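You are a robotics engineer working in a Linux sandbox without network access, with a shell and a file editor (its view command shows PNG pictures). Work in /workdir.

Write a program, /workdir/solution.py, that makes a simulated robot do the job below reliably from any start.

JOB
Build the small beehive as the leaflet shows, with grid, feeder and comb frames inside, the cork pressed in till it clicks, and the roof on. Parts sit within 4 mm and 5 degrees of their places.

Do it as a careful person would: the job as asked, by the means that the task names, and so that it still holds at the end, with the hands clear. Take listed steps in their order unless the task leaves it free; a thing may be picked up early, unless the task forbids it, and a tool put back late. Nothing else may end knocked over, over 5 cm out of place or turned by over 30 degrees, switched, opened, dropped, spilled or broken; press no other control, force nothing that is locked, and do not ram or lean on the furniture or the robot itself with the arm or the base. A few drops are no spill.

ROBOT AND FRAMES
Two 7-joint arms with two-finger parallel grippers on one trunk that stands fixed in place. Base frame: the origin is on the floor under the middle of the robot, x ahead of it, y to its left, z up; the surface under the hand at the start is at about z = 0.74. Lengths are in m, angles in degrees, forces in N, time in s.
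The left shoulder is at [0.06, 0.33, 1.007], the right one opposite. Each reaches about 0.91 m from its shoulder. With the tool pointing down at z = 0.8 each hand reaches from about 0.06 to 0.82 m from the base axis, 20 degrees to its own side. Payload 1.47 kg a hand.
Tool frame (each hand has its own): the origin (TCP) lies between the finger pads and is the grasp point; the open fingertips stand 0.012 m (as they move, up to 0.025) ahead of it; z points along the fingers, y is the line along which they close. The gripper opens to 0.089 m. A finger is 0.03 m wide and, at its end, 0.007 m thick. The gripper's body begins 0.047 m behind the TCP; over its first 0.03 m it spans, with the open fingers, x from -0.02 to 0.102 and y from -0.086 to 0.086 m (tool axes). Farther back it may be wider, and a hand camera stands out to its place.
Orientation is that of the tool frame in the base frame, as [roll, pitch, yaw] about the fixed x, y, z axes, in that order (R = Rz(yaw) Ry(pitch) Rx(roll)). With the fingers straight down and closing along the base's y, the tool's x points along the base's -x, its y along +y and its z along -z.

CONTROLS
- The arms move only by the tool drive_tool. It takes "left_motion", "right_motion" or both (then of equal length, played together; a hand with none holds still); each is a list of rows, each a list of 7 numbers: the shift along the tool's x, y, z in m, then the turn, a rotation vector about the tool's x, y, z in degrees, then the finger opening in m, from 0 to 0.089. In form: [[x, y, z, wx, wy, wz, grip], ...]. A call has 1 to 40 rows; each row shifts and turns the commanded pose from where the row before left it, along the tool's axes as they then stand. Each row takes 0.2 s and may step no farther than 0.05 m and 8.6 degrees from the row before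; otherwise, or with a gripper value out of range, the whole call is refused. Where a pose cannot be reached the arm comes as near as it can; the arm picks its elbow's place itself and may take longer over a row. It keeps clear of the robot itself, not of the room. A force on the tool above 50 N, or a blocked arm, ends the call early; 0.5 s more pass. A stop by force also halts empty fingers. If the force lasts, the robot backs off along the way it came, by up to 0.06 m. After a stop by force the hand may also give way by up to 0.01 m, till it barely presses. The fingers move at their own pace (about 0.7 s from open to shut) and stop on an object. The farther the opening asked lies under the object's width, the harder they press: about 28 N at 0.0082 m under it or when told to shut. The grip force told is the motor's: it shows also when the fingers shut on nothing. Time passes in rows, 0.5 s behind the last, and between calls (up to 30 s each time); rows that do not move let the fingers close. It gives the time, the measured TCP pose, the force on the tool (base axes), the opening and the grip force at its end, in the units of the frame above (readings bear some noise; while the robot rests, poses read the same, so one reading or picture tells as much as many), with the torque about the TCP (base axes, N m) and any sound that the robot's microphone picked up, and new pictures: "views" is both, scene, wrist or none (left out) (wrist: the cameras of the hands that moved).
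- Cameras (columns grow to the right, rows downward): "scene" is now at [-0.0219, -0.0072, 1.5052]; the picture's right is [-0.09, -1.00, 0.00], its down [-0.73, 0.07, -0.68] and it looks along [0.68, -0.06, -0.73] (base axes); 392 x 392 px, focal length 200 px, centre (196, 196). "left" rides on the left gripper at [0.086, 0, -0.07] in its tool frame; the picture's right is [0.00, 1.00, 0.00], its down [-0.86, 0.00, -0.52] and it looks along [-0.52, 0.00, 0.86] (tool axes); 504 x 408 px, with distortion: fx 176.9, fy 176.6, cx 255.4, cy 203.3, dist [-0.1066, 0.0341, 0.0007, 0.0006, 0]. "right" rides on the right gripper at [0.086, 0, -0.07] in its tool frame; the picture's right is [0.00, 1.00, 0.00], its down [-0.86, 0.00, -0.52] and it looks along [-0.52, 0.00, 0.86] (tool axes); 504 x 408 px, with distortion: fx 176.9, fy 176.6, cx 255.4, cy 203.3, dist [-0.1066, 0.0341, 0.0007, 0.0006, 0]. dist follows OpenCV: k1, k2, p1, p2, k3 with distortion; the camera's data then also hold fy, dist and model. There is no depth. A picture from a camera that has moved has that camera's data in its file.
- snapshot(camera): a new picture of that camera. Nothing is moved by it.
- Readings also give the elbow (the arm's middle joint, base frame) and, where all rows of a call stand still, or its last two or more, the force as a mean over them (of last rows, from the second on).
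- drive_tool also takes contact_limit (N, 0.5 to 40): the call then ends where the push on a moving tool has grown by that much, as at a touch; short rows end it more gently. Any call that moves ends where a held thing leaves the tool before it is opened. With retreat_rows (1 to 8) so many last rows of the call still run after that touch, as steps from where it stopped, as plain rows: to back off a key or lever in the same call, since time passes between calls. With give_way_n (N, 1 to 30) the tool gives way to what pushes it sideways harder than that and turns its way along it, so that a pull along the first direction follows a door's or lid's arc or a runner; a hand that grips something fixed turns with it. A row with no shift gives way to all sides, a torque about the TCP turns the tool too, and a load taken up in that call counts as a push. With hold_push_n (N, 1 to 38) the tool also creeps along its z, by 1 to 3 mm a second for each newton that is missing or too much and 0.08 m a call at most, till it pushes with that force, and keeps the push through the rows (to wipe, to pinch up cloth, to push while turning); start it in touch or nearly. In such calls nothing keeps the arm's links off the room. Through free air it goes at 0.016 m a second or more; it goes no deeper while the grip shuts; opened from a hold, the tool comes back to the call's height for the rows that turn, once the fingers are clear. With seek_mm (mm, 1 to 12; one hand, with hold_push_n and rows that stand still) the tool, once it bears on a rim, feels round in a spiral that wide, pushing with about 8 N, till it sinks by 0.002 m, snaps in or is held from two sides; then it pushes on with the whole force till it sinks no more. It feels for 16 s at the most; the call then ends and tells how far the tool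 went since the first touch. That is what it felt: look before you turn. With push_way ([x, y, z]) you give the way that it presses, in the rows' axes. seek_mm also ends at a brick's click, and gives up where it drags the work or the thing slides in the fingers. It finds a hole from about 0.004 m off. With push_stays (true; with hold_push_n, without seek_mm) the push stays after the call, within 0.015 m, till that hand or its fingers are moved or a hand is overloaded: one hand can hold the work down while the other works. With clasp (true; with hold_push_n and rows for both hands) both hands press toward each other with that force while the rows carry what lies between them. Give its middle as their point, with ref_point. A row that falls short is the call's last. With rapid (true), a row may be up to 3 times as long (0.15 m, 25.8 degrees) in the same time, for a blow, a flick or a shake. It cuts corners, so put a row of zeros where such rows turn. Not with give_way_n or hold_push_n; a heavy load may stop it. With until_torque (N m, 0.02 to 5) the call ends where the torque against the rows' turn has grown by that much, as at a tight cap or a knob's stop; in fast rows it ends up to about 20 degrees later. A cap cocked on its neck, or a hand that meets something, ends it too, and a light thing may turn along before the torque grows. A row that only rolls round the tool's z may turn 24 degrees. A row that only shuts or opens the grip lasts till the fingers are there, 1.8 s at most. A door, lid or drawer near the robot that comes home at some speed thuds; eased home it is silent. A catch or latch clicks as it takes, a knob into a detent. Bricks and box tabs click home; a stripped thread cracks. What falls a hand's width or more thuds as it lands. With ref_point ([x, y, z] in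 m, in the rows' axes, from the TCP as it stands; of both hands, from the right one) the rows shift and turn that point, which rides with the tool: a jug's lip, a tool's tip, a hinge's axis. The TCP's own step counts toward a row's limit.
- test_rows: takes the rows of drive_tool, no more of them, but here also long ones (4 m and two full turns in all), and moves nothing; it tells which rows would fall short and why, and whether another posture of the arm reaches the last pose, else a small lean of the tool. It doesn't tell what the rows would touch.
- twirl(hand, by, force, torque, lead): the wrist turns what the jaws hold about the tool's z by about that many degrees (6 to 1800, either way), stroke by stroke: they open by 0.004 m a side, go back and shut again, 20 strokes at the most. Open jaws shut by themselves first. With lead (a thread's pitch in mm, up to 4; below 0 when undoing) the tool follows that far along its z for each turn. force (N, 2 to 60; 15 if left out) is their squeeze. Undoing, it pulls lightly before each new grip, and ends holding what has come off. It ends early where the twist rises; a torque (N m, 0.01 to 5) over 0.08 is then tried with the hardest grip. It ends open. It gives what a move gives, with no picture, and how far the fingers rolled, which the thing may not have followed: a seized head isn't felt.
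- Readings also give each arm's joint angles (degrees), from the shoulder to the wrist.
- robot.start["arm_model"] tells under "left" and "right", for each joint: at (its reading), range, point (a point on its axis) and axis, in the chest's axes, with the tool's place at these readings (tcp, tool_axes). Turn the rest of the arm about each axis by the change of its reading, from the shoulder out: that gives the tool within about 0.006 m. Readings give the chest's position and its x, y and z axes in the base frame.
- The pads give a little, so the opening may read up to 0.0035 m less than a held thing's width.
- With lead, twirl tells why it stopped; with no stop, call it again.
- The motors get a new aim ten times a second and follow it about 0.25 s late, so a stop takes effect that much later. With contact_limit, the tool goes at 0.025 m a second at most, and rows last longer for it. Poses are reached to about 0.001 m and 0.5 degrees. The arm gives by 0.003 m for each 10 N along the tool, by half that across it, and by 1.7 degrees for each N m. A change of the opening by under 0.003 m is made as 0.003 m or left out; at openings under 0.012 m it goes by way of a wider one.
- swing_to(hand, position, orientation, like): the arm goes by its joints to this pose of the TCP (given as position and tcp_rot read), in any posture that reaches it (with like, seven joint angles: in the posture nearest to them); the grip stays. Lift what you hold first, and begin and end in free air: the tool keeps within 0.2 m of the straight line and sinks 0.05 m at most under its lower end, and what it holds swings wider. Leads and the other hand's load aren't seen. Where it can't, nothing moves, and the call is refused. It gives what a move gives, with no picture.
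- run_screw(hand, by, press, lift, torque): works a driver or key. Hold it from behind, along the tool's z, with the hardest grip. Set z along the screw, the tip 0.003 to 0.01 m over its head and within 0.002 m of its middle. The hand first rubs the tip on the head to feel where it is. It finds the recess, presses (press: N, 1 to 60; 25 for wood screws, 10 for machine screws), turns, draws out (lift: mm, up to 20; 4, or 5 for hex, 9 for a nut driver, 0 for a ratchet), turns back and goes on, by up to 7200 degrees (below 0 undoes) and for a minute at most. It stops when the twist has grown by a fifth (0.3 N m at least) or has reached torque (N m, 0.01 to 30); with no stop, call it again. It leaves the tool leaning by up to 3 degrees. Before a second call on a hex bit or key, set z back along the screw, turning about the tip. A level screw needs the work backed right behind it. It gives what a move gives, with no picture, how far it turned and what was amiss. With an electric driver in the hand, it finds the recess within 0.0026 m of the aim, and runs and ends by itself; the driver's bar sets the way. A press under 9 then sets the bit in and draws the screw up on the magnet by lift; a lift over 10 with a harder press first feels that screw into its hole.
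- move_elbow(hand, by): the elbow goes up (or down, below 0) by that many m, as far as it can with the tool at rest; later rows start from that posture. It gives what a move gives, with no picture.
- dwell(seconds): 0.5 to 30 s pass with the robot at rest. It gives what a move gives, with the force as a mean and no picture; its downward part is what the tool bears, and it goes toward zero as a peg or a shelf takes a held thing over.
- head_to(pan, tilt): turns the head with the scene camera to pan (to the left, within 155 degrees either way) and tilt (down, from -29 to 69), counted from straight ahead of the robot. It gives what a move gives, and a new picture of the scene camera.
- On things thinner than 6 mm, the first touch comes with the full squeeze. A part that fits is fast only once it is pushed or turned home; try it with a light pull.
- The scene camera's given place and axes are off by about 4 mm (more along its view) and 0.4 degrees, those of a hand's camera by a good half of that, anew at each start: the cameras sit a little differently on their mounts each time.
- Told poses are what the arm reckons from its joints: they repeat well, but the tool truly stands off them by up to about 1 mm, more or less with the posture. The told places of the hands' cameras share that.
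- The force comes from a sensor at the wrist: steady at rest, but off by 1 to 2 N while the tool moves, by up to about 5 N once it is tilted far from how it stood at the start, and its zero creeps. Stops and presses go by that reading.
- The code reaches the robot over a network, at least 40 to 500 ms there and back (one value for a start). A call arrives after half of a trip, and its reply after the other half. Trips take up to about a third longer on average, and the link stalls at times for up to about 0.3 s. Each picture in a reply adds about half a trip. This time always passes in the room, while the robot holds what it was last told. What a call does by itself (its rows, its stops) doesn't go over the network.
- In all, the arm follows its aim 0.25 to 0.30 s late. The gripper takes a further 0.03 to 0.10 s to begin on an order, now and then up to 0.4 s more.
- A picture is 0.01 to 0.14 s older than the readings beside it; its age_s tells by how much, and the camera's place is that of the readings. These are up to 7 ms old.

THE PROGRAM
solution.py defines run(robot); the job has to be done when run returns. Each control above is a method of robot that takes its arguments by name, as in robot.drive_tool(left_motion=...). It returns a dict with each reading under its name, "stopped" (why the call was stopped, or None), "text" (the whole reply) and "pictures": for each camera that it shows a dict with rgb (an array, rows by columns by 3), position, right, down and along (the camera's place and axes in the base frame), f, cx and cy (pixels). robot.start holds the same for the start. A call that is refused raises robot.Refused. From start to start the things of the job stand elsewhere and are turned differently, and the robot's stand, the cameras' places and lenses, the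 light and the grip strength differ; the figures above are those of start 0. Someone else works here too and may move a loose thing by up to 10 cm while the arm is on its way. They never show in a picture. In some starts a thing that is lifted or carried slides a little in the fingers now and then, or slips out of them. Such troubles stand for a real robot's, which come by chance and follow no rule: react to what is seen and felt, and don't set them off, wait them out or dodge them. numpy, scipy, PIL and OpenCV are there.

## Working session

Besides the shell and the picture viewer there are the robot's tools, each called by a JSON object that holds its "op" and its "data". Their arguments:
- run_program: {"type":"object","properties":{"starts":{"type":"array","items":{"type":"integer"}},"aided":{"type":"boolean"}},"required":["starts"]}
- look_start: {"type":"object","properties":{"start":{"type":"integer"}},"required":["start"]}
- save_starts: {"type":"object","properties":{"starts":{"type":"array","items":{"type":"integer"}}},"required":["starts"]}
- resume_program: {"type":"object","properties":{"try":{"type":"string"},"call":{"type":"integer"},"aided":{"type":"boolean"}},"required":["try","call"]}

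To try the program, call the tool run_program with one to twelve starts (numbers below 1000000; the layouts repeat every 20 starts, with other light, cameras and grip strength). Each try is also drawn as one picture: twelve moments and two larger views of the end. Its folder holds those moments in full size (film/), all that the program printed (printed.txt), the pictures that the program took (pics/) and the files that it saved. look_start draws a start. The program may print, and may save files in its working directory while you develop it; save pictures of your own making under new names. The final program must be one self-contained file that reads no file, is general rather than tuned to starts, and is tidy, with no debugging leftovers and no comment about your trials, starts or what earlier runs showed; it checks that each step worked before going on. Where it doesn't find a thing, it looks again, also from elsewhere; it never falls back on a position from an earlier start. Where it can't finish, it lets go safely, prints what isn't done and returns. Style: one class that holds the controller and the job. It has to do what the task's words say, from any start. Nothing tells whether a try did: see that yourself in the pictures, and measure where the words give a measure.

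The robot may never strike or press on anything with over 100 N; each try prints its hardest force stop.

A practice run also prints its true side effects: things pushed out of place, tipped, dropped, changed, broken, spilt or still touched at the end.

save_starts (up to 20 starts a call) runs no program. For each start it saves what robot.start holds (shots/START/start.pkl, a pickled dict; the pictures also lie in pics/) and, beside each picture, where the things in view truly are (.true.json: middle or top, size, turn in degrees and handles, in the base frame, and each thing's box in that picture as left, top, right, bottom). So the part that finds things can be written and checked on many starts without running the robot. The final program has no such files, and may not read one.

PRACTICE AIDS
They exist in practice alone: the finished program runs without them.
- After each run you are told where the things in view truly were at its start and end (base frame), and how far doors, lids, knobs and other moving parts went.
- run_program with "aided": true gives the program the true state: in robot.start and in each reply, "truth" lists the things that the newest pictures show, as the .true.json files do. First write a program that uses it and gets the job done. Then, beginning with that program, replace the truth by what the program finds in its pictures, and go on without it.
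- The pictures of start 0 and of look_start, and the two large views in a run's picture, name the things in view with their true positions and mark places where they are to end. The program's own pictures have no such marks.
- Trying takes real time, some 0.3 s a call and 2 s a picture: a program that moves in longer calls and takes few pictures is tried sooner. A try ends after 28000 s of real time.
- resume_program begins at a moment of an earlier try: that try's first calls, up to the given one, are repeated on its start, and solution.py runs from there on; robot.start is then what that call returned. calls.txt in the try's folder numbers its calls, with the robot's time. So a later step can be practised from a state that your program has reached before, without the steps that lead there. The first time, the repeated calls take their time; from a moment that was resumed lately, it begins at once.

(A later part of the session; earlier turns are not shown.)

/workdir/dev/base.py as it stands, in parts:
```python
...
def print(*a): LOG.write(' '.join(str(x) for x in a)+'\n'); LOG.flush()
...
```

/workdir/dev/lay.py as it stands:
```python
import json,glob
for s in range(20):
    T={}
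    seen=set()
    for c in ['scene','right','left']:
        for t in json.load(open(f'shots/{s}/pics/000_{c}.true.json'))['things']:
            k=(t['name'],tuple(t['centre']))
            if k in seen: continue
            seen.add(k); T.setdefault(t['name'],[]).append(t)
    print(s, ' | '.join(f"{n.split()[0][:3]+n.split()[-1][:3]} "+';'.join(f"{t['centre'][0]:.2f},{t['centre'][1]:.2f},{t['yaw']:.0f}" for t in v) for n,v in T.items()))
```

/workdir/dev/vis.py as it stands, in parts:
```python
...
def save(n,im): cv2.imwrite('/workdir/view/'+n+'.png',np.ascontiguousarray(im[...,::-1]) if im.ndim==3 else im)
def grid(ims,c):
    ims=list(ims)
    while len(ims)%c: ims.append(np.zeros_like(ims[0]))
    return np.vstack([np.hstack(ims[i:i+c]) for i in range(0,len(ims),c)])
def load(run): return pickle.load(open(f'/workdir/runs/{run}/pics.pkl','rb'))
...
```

```bash
cd /workdir && cat dev/tr.py dev/vis.py dev/base.py dev/t1.py && python3 dev/lay.py
```

```text
"""dev helpers: load the sources, truth poses"""
import sys,glob,json,pickle,time
sys.path.insert(0,'/workdir/dev')
import vis
for f in sorted(glob.glob('/workdir/src/p*.py')): exec(compile(open(f).read(),f,'exec'))
NAMES={'hive floor':'hive','yellow hive wall':'yellow wall','blue hive wall':'blue wall','white hive wall':'white wall','red queen grid':'grid','comb frame':'frame','green entrance gate':'gate','bee feeder':'feeder','inner cover':'cover','hive roof':'roof','cork':'cork','panel board':'rack','leaflet':'leaflet'}
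def truth_poses(things):
    out={};seen=set();cnt={}
    for t in things:
        k=(t['name'],tuple(t['centre']))
        if k in seen or t['name'] not in NAMES: continue
        seen.add(k); n=NAMES[t['name']]
        if n in('white wall','frame'): cnt[n]=cnt.get(n,0)+1; n+=f' {cnt[n]}'
        R=turn('z',t['yaw'])
        if n=='leaflet': R=R@turn('x',-36)
        if n=='gate':
            if t['tilt'] in(90,83): continue
            R=R@turn('x',t['tilt'])
        out[n]=shift(*t['centre'])@R@shift(*-model(n)['middle'])
    return out
def shot(s):
    d=pickle.load(open(f'/workdir/shots/{s}/start.pkl','rb'))
    th=sum([json.load(open(f'/workdir/shots/{s}/pics/000_{c}.true.json'))['things'] for c in('scene','right','left')],[])
    tools={}
    for h in HANDS:
        T=shift(*d[h+'_position']); T[:3,:3]=Rotation.from_euler('xyz',d[h+'_tcp_rot'],degrees=True).as_matrix(); tools[h]=T
    V=[make_view(c,p,[(tools[h],hand_boxes(0.089)[:-2] if h==c else hand_boxes(0.089)) for h in HANDS]) for c,p in d['pictures'].items()]
    return V,truth_poses(th)
def overlay(v,poses,f=2,names=None,crop=None):
    im=vis.up(np.clip(v['image'],0,255).astype(np.uint8),f); pts=[]
    for n in names or poses:
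        e=visible_edges(v,n,poses); u=project(v,apply(poses[n],e[:,0])); pts+=list(u)
        for a in u:
            x,y=np.round((a+0.5)*f-0.5).astype(int); im[y:y+1+(f>2),x:x+1+(f>2)]=(255,0,255)
    if crop:
        c=((np.min(pts,0)+np.max(pts,0))/2*f).astype(int) if pts else np.array([250*f,200*f]); w,h=crop; x=np.clip(c[0]-w//2,0,im.shape[1]-w); y=np.clip(c[1]-h//2,0,im.shape[0]-h); im=im[y:y+h,x:x+w]
    return im if v['camera']=='scene' else im[::-1,::-1]
def p6(T): return np.round(np.r_[T[:3,3]*1000,Rotation.from_matrix(T[:3,:3]).as_rotvec(degrees=True)],1)
np.set_printoptions(suppress=True,linewidth=170)
import numpy as np, cv2, pickle, json
def K(p): return np.array([[p['f'],0,p['cx']],[0,p.get('fy',p['f']),p['cy']],[0,0,1.]])
def axes(p): return np.array([p['right'],p['down'],p['along']],float)
def proj(p,X):
    c=(np.asarray(X,float)-np.array(p['position']))@axes(p).T
    x=c[...,0]/c[...,2]; y=c[...,1]/c[...,2]
    if 'dist' in p:
        k1,k2,p1,p2,k3=p['dist']; r=x*x+y*y; g=1+k1*r+k2*r*r+k3*r**3
        x,y=x*g+2*p1*x*y+p2*(r+2*x*x), y*g+p1*(r+2*y*y)+2*p2*x*y
    return np.stack([p['f']*x+p['cx'],p.get('fy',p['f'])*y+p['cy']],-1)
def ray(p,uv):
    n=cv2.undistortPointsIter(np.array(uv,float).reshape(-1,1,2),K(p),np.array(p.get('dist',np.zeros(5)),float),None,None,(3,50,1e-9)).reshape(-1,2)
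    return np.c_[n,np.ones(len(n))]@axes(p)
def ortho(p,o,u,v,w,h,res):
    a=(np.arange(int(w/res))*res-w/2); b=(np.arange(int(h/res))*res-h/2)
    X=np.array(o)+a[None,:,None]*np.array(u)+b[:,None,None]*np.array(v)
    m=proj(p,X).astype(np.float32)
    return cv2.remap(p['rgb'],m[...,0],m[...,1],cv2.INTER_CUBIC)
def save(n,im): cv2.imwrite('/workdir/view/'+n+'.png',np.ascontiguousarray(im[...,::-1]) if im.ndim==3 else im)
def grid(ims,c):
    ims=list(ims)
    while len(ims)%c: ims.append(np.zeros_like(ims[0]))
    return np.vstack([np.hstack(ims[i:i+c]) for i in range(0,len(ims),c)])
def load(run): return pickle.load(open(f'/workdir/runs/{run}/pics.pkl','rb'))
def up(im,f): return cv2.resize(np.ascontiguousarray(im),None,fx=f,fy=f,interpolation=cv2.INTER_CUBIC)
import numpy as np, pickle, cv2
from scipy.spatial.transform import Rotation as Rot
CAM_P=np.array([0.086,0,-0.07])
CAM_R=np.array([[0,1,0],[-0.8563,0,-0.5165],[-0.5165,0,0.8563]]).T
def unit(v): v=np.asarray(v,float); return v/np.linalg.norm(v)
def down(yaw):
    return Rot.from_euler('z',yaw,degrees=True).as_matrix()@np.diag([-1.,1,-1])
def cam_pose(eye,target,right):
    a=unit(np.array(target)-np.array(eye)); r=np.array(right,float); r=unit(r-a*(r@a)); d=np.cross(a,r)
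    R=np.column_stack([r,d,a])@CAM_R.T
    return np.array(eye)-R@CAM_P,R
LOG=open('log.txt','w')
def print(*a): LOG.write(' '.join(str(x) for x in a)+'\n'); LOG.flush()
class Dev:
    def __init__(s,robot):
        s.r=robot; s.last=robot.start; s.n=0
        s.cmd={h:s.pose(h) for h in('left','right')}
        s.grip={h:min(0.089,s.last[h+'_grip_width']) for h in('left','right')}
        s.pics=[]
    def pose(s,h):
        return np.array(s.last[h+'_position']),Rot.from_euler('xyz',s.last[h+'_tcp_rot'],degrees=True).as_matrix()
    def rows(s,h,p,R,g=None,step=0.04,ang=8):
        p0,R0=s.cmd[h]
        rv=Rot.from_matrix(R0.T@R).as_rotvec()
        n=max(1,int(np.ceil(max(np.linalg.norm(p-p0)/step,np.degrees(np.linalg.norm(rv))/ang))))
        if g is not None: s.grip[h]=g
        out=[]
        for i in range(n):
            Ri=R0@Rot.from_rotvec(rv*i/n).as_matrix()
            out.append([float(x) for x in [*(Ri.T@(p-p0)/n),*np.degrees(rv/n),s.grip[h]]])
        s.cmd[h]=(np.array(p,float),R)
        return out
    def go(s,h,p,R=None,g=None,step=0.04,ang=8,**k):
        if R is None: R=s.cmd[h][1]
        p=np.array(p,float)
        rows=s.rows(h,p,R,g,step,ang)
        for i in range(0,len(rows),40):
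            s.last=s.r.drive_tool(**{h+'_motion':rows[i:i+40]},**k)
            if s.last['stopped']: break
        q,Q=s.pose(h)
        e=np.degrees(Rot.from_matrix(Q@R.T).as_rotvec())
        print(h,'t',s.last['time_s'],'at',q,'err',np.round((q-p)*1000,1),np.round(e,1),'F',s.last[h+'_force'],'w',s.last[h+'_grip_width'],s.last['stopped'],s.last[h+'_joint angles'])
        if s.last['stopped'] or np.linalg.norm(q-p)>0.004: print(s.last['text']); s.cmd[h]=(q,Q)
        return s.last
    def snap(s,c,tag=''):
        r=s.r.snapshot(camera=c); p=r['pictures'][c]; p['truth']=r.get('truth'); p['tag']=tag; p['cam']=c
        if c!='scene': p['tool']=s.pose(c); p['w']=s.last[c+'_grip_width']
        s.pics.append(p); return p
    def look(s,h,eye,target,right,tag=''):
        s.go(h,*cam_pose(eye,target,right)); return s.snap(h,tag)
    def save(s):
        pickle.dump(s.pics,open('pics.pkl','wb'))
from tr import *
for s in map(int,sys.argv[1:]):
    V,T=shot(s); K={}; line=f'{s}: '; t0=time.time()
    if 'rack' not in T: T['rack']=T['grid']@inverse(spot(-74,-66,15))
    T['panels']=T['rack']
    for n in ('panels','hive','leaflet','roof','cover','feeder','cork','gate'):
        sc,P=search(V,n,K,n!='gate')
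        if P is None: line+=f'{n} NONE | '; continue
        if n=='panels':
            K['rack']=P; K.update({k:P@spot(*v,15) for k,v in SLOTS.items()})
        else: K[n]=P
        if n=='hive':
            K,C=fit_edges(V,K,[(['rack',*SLOTS],K['rack'],spread((10,10,0),(0,0,5))),(['hive'],P,spread((10,10,0),(0,0,5)))],{c:spread(3,0.4) for c in('left','right','scene')},(6,4,3,2,2))
            for v in V: v['pose']=v['pose']@C[v['camera']]
        line+=f'{n[:4]} {sc:.2f}'+(f' {length(middle(n,P)-middle(n,T[n]))*1000:.0f}/{angle_between(P,T[n]):.0f}' if n in T else '')+' | '
    print(line,round(time.time()-t0),flush=True)
0 hivflo 0.59,-0.11,76 | yelwal 0.60,0.18,-100 | bluwal 0.66,0.17,-100 | whiwal 0.55,0.31,-100;0.53,0.16,-100 | redgri 0.49,0.32,-100 | comfra 0.46,0.17,-100;0.42,0.33,-100;0.40,0.18,-100 | gregat 0.73,0.34,-83 | beefee 0.39,-0.12,-176 | inncov 0.40,-0.44,-92 | hivroo 0.61,-0.44,-85 | corcor 0.41,-0.24,71 | panboa 0.54,0.23,-100
1 hivflo 0.53,-0.11,-106 | yelwal 0.57,0.17,-91 | bluwal 0.63,0.17,-91 | whiwal 0.50,0.29,-91;0.50,0.14,-91 | redgri 0.44,0.29,-91 | comfra 0.43,0.14,-91;0.37,0.29,-91;0.37,0.14,-91 | gregat 0.42,0.41,-149 | beefee 0.34,-0.04,177 | inncov 0.42,-0.38,-89 | hivroo 0.65,-0.45,-179 | corcor 0.31,-0.23,-160 | panboa 0.50,0.21,-91
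2 hivflo 0.71,-0.08,-94 | yelwal 0.72,0.19,-94 | bluwal 0.79,0.18,-94 | whiwal 0.66,0.31,-94;0.65,0.16,-94 | redgri 0.60,0.31,-94 | comfra 0.59,0.16,-94;0.53,0.32,-94;0.52,0.17,-94 | gregat 0.47,0.22,-4 | beefee 0.53,-0.12,140 | inncov 0.51,-0.42,-91 | hivroo 0.70,-0.41,-102 | corcor 0.47,-0.26,20
3 hivflo 0.50,-0.20,-89 | yelwal 0.56,0.06,-89 | bluwal 0.62,0.06,-89 | whiwal 0.49,0.17,-89;0.49,0.02,-89 | redgri 0.42,0.17,-89 | comfra 0.43,0.02,-89;0.36,0.17,-89;0.36,0.02,-89 | gregat 0.66,0.20,163 | beefee 0.33,-0.25,-67 | inncov 0.32,-0.52,-92 | hivroo 0.56,-0.49,-112 | corcor 0.64,-0.26,176 | panboa 0.49,0.10,-89
4 hivflo 0.59,-0.09,-4 | yelwal 0.68,0.17,-88 | bluwal 0.74,0.17,-88 | whiwal 0.61,0.28,-88;0.61,0.14,-88 | redgri 0.54,0.28,-88 | comfra 0.55,0.13,-88;0.48,0.28,-88;0.48,0.13,-88 | beefee 0.39,-0.19,161 | inncov 0.45,-0.39,-86 | hivroo 0.70,-0.44,175 | corcor 0.74,-0.17,167 | panboa 0.61,0.21,-88
5 hivflo 0.52,-0.21,-74 | yelwal 0.53,0.09,-92 | bluwal 0.59,0.09,-92 | whiwal 0.47,0.20,-92;0.46,0.06,-92 | redgri 0.40,0.21,-92 | comfra 0.39,0.06,-92;0.33,0.21,-92;0.33,0.06,-92 | gregat 0.58,0.33,-71 | beefee 0.33,-0.10,-82 | inncov 0.35,-0.55,-80 | hivroo 0.58,-0.53,84 | corcor 0.33,-0.31,-129 | panboa 0.46,0.13,-92
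6 hivflo 0.54,-0.06,-88 | yelwal 0.52,0.19,-91 | bluwal 0.59,0.19,-91 | whiwal 0.46,0.31,-91;0.45,0.16,-91 | redgri 0.39,0.31,-91 | comfra 0.39,0.16,-91;0.32,0.31,-91;0.32,0.16,-91 | gregat 0.61,0.44,-167 | beefee 0.33,-0.02,15 | inncov 0.41,-0.36,-71 | hivroo 0.69,-0.38,178 | corcor 0.39,-0.18,-20 | panboa 0.45,0.23,-91 | lealea 0.78,-0.04,-90
7 hivflo 0.54,-0.22,167 | yelwal 0.54,0.04,-102 | bluwal 0.60,0.02,-102 | whiwal 0.50,0.16,-102;0.47,0.02,-102 | redgri 0.43,0.17,-102 | comfra 0.40,0.03,-102;0.37,0.19,-102;0.34,0.04,-102 | gregat 0.66,0.19,-15 | beefee 0.34,-0.20,-20 | inncov 0.34,-0.47,-92 | hivroo 0.56,-0.51,-80 | corcor 0.32,-0.30,65 | panboa 0.48,0.09,-102
8 hivflo 0.64,-0.15,104 | yelwal 0.63,0.14,-86 | bluwal 0.69,0.14,-86 | whiwal 0.55,0.25,-86;0.56,0.10,-86 | redgri 0.48,0.24,-86 | comfra 0.49,0.10,-86;0.42,0.24,-86;0.43,0.09,-86 | gregat 0.65,0.40,-66 | beefee 0.45,-0.05,-120 | inncov 0.47,-0.44,93 | hivroo 0.70,-0.43,-172 | corcor 0.41,-0.17,-138 | panboa 0.56,0.17,-86
9 hivflo 0.51,-0.04,-98 | yelwal 0.55,0.25,-100 | bluwal 0.61,0.24,-100 | whiwal 0.50,0.37,-100;0.48,0.23,-100 | redgri 0.44,0.39,-100 | comfra 0.41,0.24,-100;0.37,0.40,-100;0.35,0.25,-100 | gregat 0.69,0.35,152 | beefee 0.34,-0.07,-7 | inncov 0.39,-0.36,-70 | hivroo 0.59,-0.38,92 | corcor 0.67,-0.02,84 | panboa 0.49,0.30,-100
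10 hivflo 0.57,-0.02,-101 | yelwal 0.55,0.30,-75 | bluwal 0.61,0.32,-75 | whiwal 0.46,0.40,-75;0.49,0.25,-75 | redgri 0.39,0.38,-75 | comfra 0.43,0.23,-75;0.33,0.36,-75;0.37,0.22,-76 | gregat 0.32,0.20,105 | beefee 0.37,-0.09,-140 | inncov 0.38,-0.27,-89 | hivroo 0.56,-0.33,-89 | corcor 0.34,0.09,122 | panboa 0.48,0.32,-75
11 hivflo 0.65,-0.11,84 | yelwal 0.63,0.18,-84 | bluwal 0.69,0.18,-84 | whiwal 0.55,0.28,-84;0.57,0.13,-84 | redgri 0.48,0.28,-84 | comfra 0.50,0.13,-84;0.42,0.27,-84;0.43,0.12,-84 | gregat 0.73,0.06,-69 | beefee 0.47,-0.07,13 | inncov 0.44,-0.43,-90 | hivroo 0.73,-0.46,22 | corcor 0.50,-0.18,110 | panboa 0.56,0.21,-84
12 hivflo 0.64,-0.12,162 | yelwal 0.65,0.22,-80 | bluwal 0.72,0.23,-80 | whiwal 0.56,0.32,-80;0.59,0.17,-80 | redgri 0.50,0.31,-80 | comfra 0.53,0.16,-80;0.43,0.29,-80;0.46,0.15,-80 | gregat 0.65,0.44,74 | beefee 0.44,-0.03,16 | inncov 0.45,-0.42,-87 | hivroo 0.68,-0.46,171 | corcor 0.43,-0.18,28 | panboa 0.58,0.25,-80
13 hivflo 0.60,-0.10,-90 | yelwal 0.67,0.22,-82 | bluwal 0.73,0.23,-82 | whiwal 0.58,0.32,-82;0.60,0.18,-82 | redgri 0.52,0.31,-82 | comfra 0.54,0.17,-82;0.45,0.30,-82;0.47,0.16,-82 | gregat 0.68,0.42,104 | beefee 0.43,-0.15,2 | inncov 0.45,-0.42,-97 | hivroo 0.66,-0.45,-83 | corcor 0.76,-0.20,58
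14 hivflo 0.64,-0.12,-97 | yelwal 0.63,0.16,-90 | bluwal 0.70,0.16,-90 | whiwal 0.56,0.27,-90;0.56,0.13,-90 | redgri 0.50,0.27,-90 | comfra 0.50,0.13,-90;0.43,0.27,-90;0.43,0.13,-90 | gregat 0.53,0.40,7 | beefee 0.41,-0.19,67 | inncov 0.46,-0.39,-102 | hivroo 0.66,-0.40,-91 | corcor 0.50,-0.09,-148 | panboa 0.56,0.20,-90
15 hivflo 0.54,-0.12,88 | yelwal 0.53,0.16,-90 | bluwal 0.60,0.16,-90 | whiwal 0.47,0.27,-90;0.47,0.13,-90 | redgri 0.40,0.27,-90 | comfra 0.40,0.13,-90;0.33,0.27,-90;0.33,0.13,-90 | gregat 0.52,0.39,-147 | beefee 0.32,-0.17,166 | inncov 0.35,-0.46,-98 | hivroo 0.55,-0.43,-85 | corcor 0.39,-0.09,-73 | panboa 0.47,0.20,-90
16 hivflo 0.52,-0.06,73 | yelwal 0.54,0.20,-89 | bluwal 0.61,0.20,-89 | whiwal 0.47,0.32,-89;0.47,0.17,-89 | redgri 0.41,0.32,-89 | comfra 0.41,0.17,-89;0.34,0.32,-89;0.34,0.17,-89 | gregat 0.40,0.43,173 | beefee 0.32,-0.13,-110 | inncov 0.35,-0.40,-96 | hivroo 0.55,-0.38,-98 | corcor 0.33,-0.25,132 | panboa 0.47,0.24,-89 | lealea 0.81,-0.14,-84
17 hivflo 0.52,-0.13,-98 | yelwal 0.54,0.15,-90 | bluwal 0.61,0.15,-90 | whiwal 0.47,0.27,-90;0.47,0.12,-90 | redgri 0.41,0.27,-90 | comfra 0.41,0.12,-90;0.34,0.27,-90;0.34,0.12,-90 | gregat 0.63,0.34,30 | beefee 0.30,-0.04,8 | inncov 0.38,-0.40,-86 | hivroo 0.63,-0.46,4 | corcor 0.38,-0.23,-173 | panboa 0.47,0.19,-90
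18 hivflo 0.58,-0.16,82 | yelwal 0.58,0.11,-90 | bluwal 0.65,0.11,-90 | whiwal 0.52,0.22,-90;0.52,0.08,-90 | redgri 0.45,0.22,-90 | comfra 0.45,0.08,-90;0.38,0.22,-90;0.38,0.08,-90 | gregat 0.65,0.34,-127 | beefee 0.33,-0.10,-177 | inncov 0.40,-0.37,-90 | hivroo 0.62,-0.45,-95 | corcor 0.43,-0.19,92 | panboa 0.52,0.15,-90
19 hivflo 0.48,-0.03,-91 | yelwal 0.52,0.22,-93 | bluwal 0.58,0.22,-93 | whiwal 0.46,0.34,-93;0.45,0.19,-93 | redgri 0.39,0.34,-93 | comfra 0.38,0.19,-93;0.32,0.34,-93;0.32,0.20,-93 | beefee 0.30,-0.17,73 | inncov 0.35,-0.37,-100 | hivroo 0.57,-0.43,-84 | corcor 0.24,0.11,133 | panboa 0.45,0.26,-93 | lealea 0.75,-0.05,-91
```

View /workdir/start0/pics/000_scene.png

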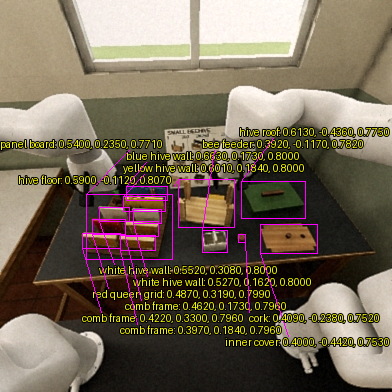

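```bash
cd /workdir && ls view runs/005_start1 runs/006_start18 && cat dev/e4.py && python3 - <<'E'
import pickle,pprint
d=pickle.load(open('shots/0/start.pkl','rb'))
print(d.keys())
pprint.pprint(d['arm_model'],width=170,compact=True)
print(d['text'])
print({k:v for k,v in d['pictures']['left'].items() if k!='rgb'})
E
head -c 3000 runs/006_start18/log.txt
```

```text
runs/005_start1:
calls.txt
film
film.png
log.txt
pics
pics.pkl
printed.txt
solution.py

runs/006_start18:
calls.txt
film
film.png
log.txt
pics
pics.pkl
printed.txt
solution.py

view:
a.png
all.png
b.png
c.png
g1.png
l0.png
l1.png
l2.png
def run(robot):
    d=Dev(robot)
    T={t['name']:t for t in robot.start['truth']}
    def at(n,x,y,z):
        t=T[n]; a=np.radians(t['yaw']); c=t['centre']
        return np.array([c[0]+x*np.cos(a)-y*np.sin(a),c[1]+x*np.sin(a)+y*np.cos(a),z])
    hy=T['hive floor']['yaw']+90
    for k in range(4):
        d.go('right',at('hive roof',0,0,0.95),down(-60*k),g=0.089); d.snap('right','roof')
    p=at('hive floor',0.102,-0.047,0.865)
    d.go('right',p+[0,0,0.07],down(hy-90),g=0.05)
    d.go('right',p); d.go('right',p,g=0.0); print(d.last['text'])
    d.snap('right','post')
    for i in range(4):
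        d.go('right',p+[-0.02*(i+1),0,0],step=0.005,contact_limit=15); print(d.last['right_moment'])
    d.go('right',d.cmd['right'][0],g=0.05)
    d.go('right',d.cmd['right'][0]+[0,0,0.1])
    by=T['panel board']['yaw']+90
    p=at('panel board',-0.11,0.092,0.795)
    d.go('left',p+[0,0,0.1],down(by+90),g=0.03)
    d.go('left',p); d.go('left',p,g=0.0); d.snap('left','post')
    for i in range(2):
        d.go('left',p+[-0.01*(i+1),0,0],step=0.005,contact_limit=15); print(d.last['left_moment'])
    d.go('left',d.cmd['left'][0],g=0.03)
    d.go('left',d.cmd['left'][0]+[0,0,0.15])
    d.go('left',[0.42,0.14,1.05],down(90),g=0.089)
    d.go('right',[0.42,-0.2,1.05],down(-180))
    d.go('right',[0.42,-0.2,1.05],down(-270))
    d.look('right',[0.42,-0.13,1.08],[0.42,0.14,1.17],[-1,0,0],'hand')
    for yw,g in ((90,0.089),(90,0.0),(135,0.0),(180,0.0),(180,0.02),(180,0.044),(180,0.065),(180,0.089),(270,0.089),(270,0.02)):
        d.go('left',[0.42,0.14,1.05],down(yw),g=g); d.go('left',[0.42,0.14,1.05]); p=d.snap('right','hand'); p['other']=d.pose('left'); p['ow']=g
        d.snap('left','self')
    print(robot.test_rows(left_motion=[[0.0,0,0.05,0,0,0,0.02],[0,0,0,0,0,-170,0.02],[0.5,0.5,0,0,0,0,0.02]]))
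    d.save()
dict_keys(['stopped', 'text', 'time_s', 'left_position', 'left_tcp_rot', 'left_force', 'left_moment', 'left_grip_width', 'left_grasp_force', 'left_joint angles', 'left_elbow', 'right_position', 'right_tcp_rot', 'right_force', 'right_moment', 'right_grip_width', 'right_grasp_force', 'right_joint angles', 'right_elbow', 'chest position', 'chest axes', 'head pan, tilt', 'pictures', 'arm_model'])
{'left': {'at': [36.75, -24.13, -15.75, 122.78, -6.45, 80.53, -156.75],
          'axis': [[0.0, 0.0, -1.0], [0.5984, 0.8012, 0.0], [0.3276, -0.2447, -0.9126], [0.3774, 0.9194, -0.111], [-0.9056, 0.3915, 0.1633], [0.3968, 0.9179, -0.0002],
                   [-0.001, 0.0006, 1.0]],
          'point': [[0.06, 0.33, 0.0], [0.06, 0.33, 0.0], [-0.036, 0.4017, 0.2674], [0.0095, 0.3855, 0.2881], [0.3347, 0.2544, 0.3081], [0.3347, 0.2544, 0.3081],
                    [0.4045, 0.2242, 0.2112]],
          'range': [[-175.0, 175.0], [-116.0, 118.0], [-175.0, 175.0], [-3.0, 181.0], [-175.0, 175.0], [-95.0, 178.0], [-175.0, 175.0]],
          'slides': [False, False, False, False, False, False, False],
          'tcp': [0.4047, 0.2241, 0.0614],
          'tool_axes': [[-1.0, 0.0023, -0.001], [0.0023, 1.0, -0.0006], [0.001, -0.0006, -1.0]]},
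 'right': {'at': [85.39, -23.07, -50.57, 115.01, -18.01, 80.63, -139.65],
           'axis': [[0.0, 0.0, 1.0], [-0.9968, 0.0804, 0.0], [-0.0315, -0.3906, 0.92], [-0.576, 0.7594, 0.3027], [0.7536, 0.6367, -0.1634], [-0.6457, 0.7636, -0.0024],
                    [0.0011, -0.0023, -1.0]],
           'point': [[0.06, -0.33, 0.0], [0.06, -0.33, 0.0], [0.0508, -0.4445, 0.2696], [0.0937, -0.4171, 0.2826], [0.3763, -0.2094, 0.2994], [0.3763, -0.2094, 0.2994],
                     [0.4344, -0.1606, 0.2024]],
           'range': [[-175.0, 175.0], [-116.0, 118.0], [-175.0, 175.0], [-3.0, 181.0], [-175.0, 175.0], [-95.0, 178.0], [-175.0, 175.0]],
           'slides': [False, False, False, False, False, False, False],
           'tcp': [0.4346, -0.1609, 0.0526],
           'tool_axes': [[-1.0, 0.0022, -0.0011], [0.0022, 1.0, -0.0023], [0.0011, -0.0023, -1.0]]}}
time_s: 0.0
left_position: [0.4048, 0.2239, 1.0685]
left_tcp_rot: [180.0, 0.1, 179.9]
left_force: [0.0, 0.0, 0.0]
left_moment: [0.0, 0.0, 0.0]
left_grip_width: 0.0888
left_grasp_force: 0.1
left_joint angles: [36.8, -24.1, -15.8, 122.8, -6.4, 80.5, -156.8]
left_elbow: [0.01, 0.386, 1.295]
right_position: [0.4346, -0.1608, 1.0596]
right_tcp_rot: [-179.9, 0.1, 179.9]
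right_force: [0.0, 0.0, 0.0]
right_moment: [0.0, 0.0, 0.0]
right_grip_width: 0.0888
right_grasp_force: 0.0
right_joint angles: [85.4, -23.1, -50.6, 115.0, -18.0, 80.6, -139.7]
right_elbow: [0.0939, -0.4171, 1.2899]
chest position: [0.0, -0.0001, 1.0072]
chest axes: [[1.0, -0.0002, 0.0], [0.0002, 1.0, 0.0], [0.0, 0.0, 1.0]]
head pan, tilt: [-5.2, 47.1]
{'position': array([0.3178, 0.2234, 1.1376]), 'right': array([2.9e-03, 1.0e+00, 3.0e-04]), 'down': array([ 0.8558, -0.0026,  0.5173]), 'along': array([ 0.5173, -0.0013, -0.8558]), 'f': 176.9, 'cx': 255.4, 'cy': 203.3, 'fy': 176.6, 'dist': array([-0.1066,  0.0341,  0.0007,  0.0006,  0.    ]), 'model': 'radial', 'age_s': 0.045}
right t 2.4 at [ 0.6214 -0.4474  0.9503] err [0.4 0.6 0.3] [ 0.1  0.1 -0. ] F [-0.1, 0.6, 0.4] w 0.0888 None [117.6, -40.2, -110.7, 90.5, -38.3, 76.4, -168.2]
right t 4.6 at [ 0.6213 -0.4474  0.9496] err [ 0.3  0.6 -0.4] [0.1 0.2 0.1] F [0.0, -0.1, 0.1] w 0.0888 None [122.9, -33.5, -121.0, 91.3, -29.6, 72.5, -113.2]
right t 6.9 at [ 0.6218 -0.4481  0.9499] err [ 0.8 -0.1 -0.1] [ 0.1  0.2 -0.1] F [0.0, 0.3, 0.3] w 0.0888 None [129.8, -28.4, -131.9, 91.8, -22.1, 69.9, -57.7]
right t 9.2 at [ 0.6217 -0.4486  0.9495] err [ 0.7 -0.6 -0.5] [ 0.   0.1 -0.1] F [-0.3, -0.4, -0.1] w 0.0888 None [137.2, -25.2, -142.0, 92.2, -16.4, 68.3, -1.2]
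right t 12.6 at [ 0.6439 -0.0614  0.9342] err [ 0.2  0.1 -0.8] [-0.1  0.2  0.1] F [-0.2, -0.5, -0.5] w 0.0499 None [174.2, -47.3, -128.4, 68.9, -35.8, 79.7, 140.2]
right t 13.6 at [ 0.6441 -0.0617  0.864 ] err [ 0.4 -0.2 -1. ] [-0.1  0.1 -0. ] F [0.0, -0.1, 0.1] w 0.0499 None [172.7, -51.1, -129.6, 75.5, -39.3, 71.3, 142.7]
right t 14.7 at [ 0.6436 -0.0611  0.8639] err [-0.1  0.4 -1.1] [-0.1  0.2 -0. ] F [-0.6, -1.0, -0.1] w 0.0259 None [172.8, -51.1, -129.6, 75.5, -39.3, 71.3, 142.7]
time_s: 14.7
left_position: [0.4262, 0.1798, 1.0397]
left_tcp_rot: [180.0, 0.0, -180.0]
left_force: [0.1, 0.0, 0.2]
left_mean force: [0.09, -0.01, 0.27]
left_moment: [0.01, 0.02, 0.0]
left_grip_width: 0.0888
left_grasp_force: 0.1
left_joint angles: [39.2, -16.8, -14.8, 121.6, -4.4, 74.7, -153.8]
left_elbow: [0.0409, 0.363, 1.3019]
right_position: [0.6436, -0.0611, 0.8639]
right_tcp_rot: [179.8, -0.1, -98.0]
right_force: [-0.6, -1.0, -0.1]
right_mean force: [-0.39, -0.42, 0.11]
right_moment: [0.06, -0.02, -0.04]
right_grip_width: 0.0259
right_grasp_force: 27.8
right_joint angles: [172.8, -51.1, -129.6, 75.5, -39.3, 71.3, 142.7]
right_elbow: [0.3118, -0.3211, 1.1649]
right joints allow a turn about the tool's z of: [30.0, -330.0]
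chest position: [-0.0001, 0.0001, 1.007]
chest axes: [[1.0, 0.0, 0.0], [0.0, 1.0, 0.0], [0.0, 0.0, 1.0]]
head pan, tilt: [-8.9, 53.3]
right t 16.4 at [ 0.6236 -0.0614  0.8636] err [-0.1  0.1 -1.4] [-0.1  0.   0.3] F [1.1, 0.4, 0.0] w 0.0259 None [169.8, -48.0, -127.9, 82.3, -39.0, 68.8, 144.5]
[0.02, -0.13, 0.15]
right t 18.0 at [ 0.6035 -0.0617  0.8638] err [-0.2 -0.2 -1.2] [-0.1  0.1  0.2] F [0.9, 0.3, 0.0] w 0.0259 None [167.1, -45.1, -126.3, 88.2, -38.5, 66.7, 146.3]
[-0.04, -0.08, 0.17]
right t 19.4 at [ 0.5831 -0.0611  0.8634] err [-0.6  0.4 -1.6] [-0.1  0.1  0.3] F [1.3, 0.3, -0.1] w 0.0259 None [164.7, -42.5, -124.6, 93.8, -38.0, 64.5, 147.9]
[0.03, -0.1, 0.15]
right t 21.0 at [ 0.5634 -0.0616  0.8636] err [-0.3 -0.1 -1.4] [-0.1  0.1  0.3] F [0.7, -0.3, 0.0] w 0.0259 None [163.0, -39.1, -124.0, 98.9, -36.3, 62.2, 148.7]
[-0.05, -0.09, 0.21]
right t 22.1 at [ 0.5633 -0.0617  0.8645] err [-0.4 -0.2 -0.5] [-0.1  0.1 -0.2] F [0.1, 0.2, -0.1] w 0.0496 None [163.0, -39.0, -124.0, 98.8, -36.1, 62.3, 149.1]
right t 23.3 at [ 0.5631 -0.0616  0.9644] err [-0.6 -0.1 -0.6] [-0.1  0.  -0.2] F [0.0, -0.2, 0.0] w 0.0496 N
```

```bash
cd /workdir && cat > /tmp/a.py <<'E'
import sys; sys.path.insert(0,'dev')
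import vis, numpy as np
P=vis.load('005_start1')
print([(i,p['tag'],p['cam']) for i,p in enumerate(P)])
Q=[p for p in P if p['cam']!='scene']
idx=np.linspace(0,len(Q)-1,9).astype(int)
vis.save('a',vis.grid([Q[i]['rgb'][::-1,::-1] for i in idx],3))
P=vis.load('006_start18')
Q=[p for p in P if p['tag'] in('hand',)]
vis.save('b',vis.grid([Q[i]['rgb'][::-1,::-1] for i in (0,1,3,5,7,9)],3))
E
python3 /tmp/a.py
```

```text
[(0, 'hive', 'right'), (1, 'hive', 'right'), (2, 'hive', 'right'), (3, 'hive', 'right'), (4, 'hive', 'right'), (5, 'hive', 'right'), (6, 'hive', 'right'), (7, 'hive', 'right'), (8, 'post', 'right'), (9, 'post', 'right'), (10, 'post', 'right'), (11, 'post', 'right'), (12, 'post', 'right'), (13, 'post', 'right'), (14, 'post', 'right'), (15, 'post', 'right'), (16, 'post', 'right'), (17, 'post', 'right'), (18, 'bee feeder', 'right'), (19, 'bee feeder', 'right'), (20, 'bee feeder', 'right'), (21, 'bee feeder', 'right'), (22, 'cork', 'right'), (23, 'cork', 'right'), (24, 'cork', 'right'), (25, 'cork', 'right'), (26, 'inner cover', 'right'), (27, 'inner cover', 'right'), (28, 'inner cover', 'right'), (29, 'inner cover', 'right'), (30, 'hive roof', 'right'), (31, 'hive roof', 'right'), (32, 'hive roof', 'right'), (33, 'hive roof', 'right'), (34, 'rack', 'left'), (35, 'rack', 'left'), (36, 'rack', 'left'), (37, 'rack', 'left'), (38, 'rack', 'left'), (39, 'rack', 'left'), (40, 'rack', 'left'), (41, 'rack', 'left'), (42, 'rack', 'left'), (43, 'rack', 'left'), (44, 'rack', 'left'), (45, 'rack', 'left'), (46, 'rack', 'left'), (47, 'rack', 'left'), (48, 'rack', 'left'), (49, 'rack', 'left'), (50, 'rack', 'left')]
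```

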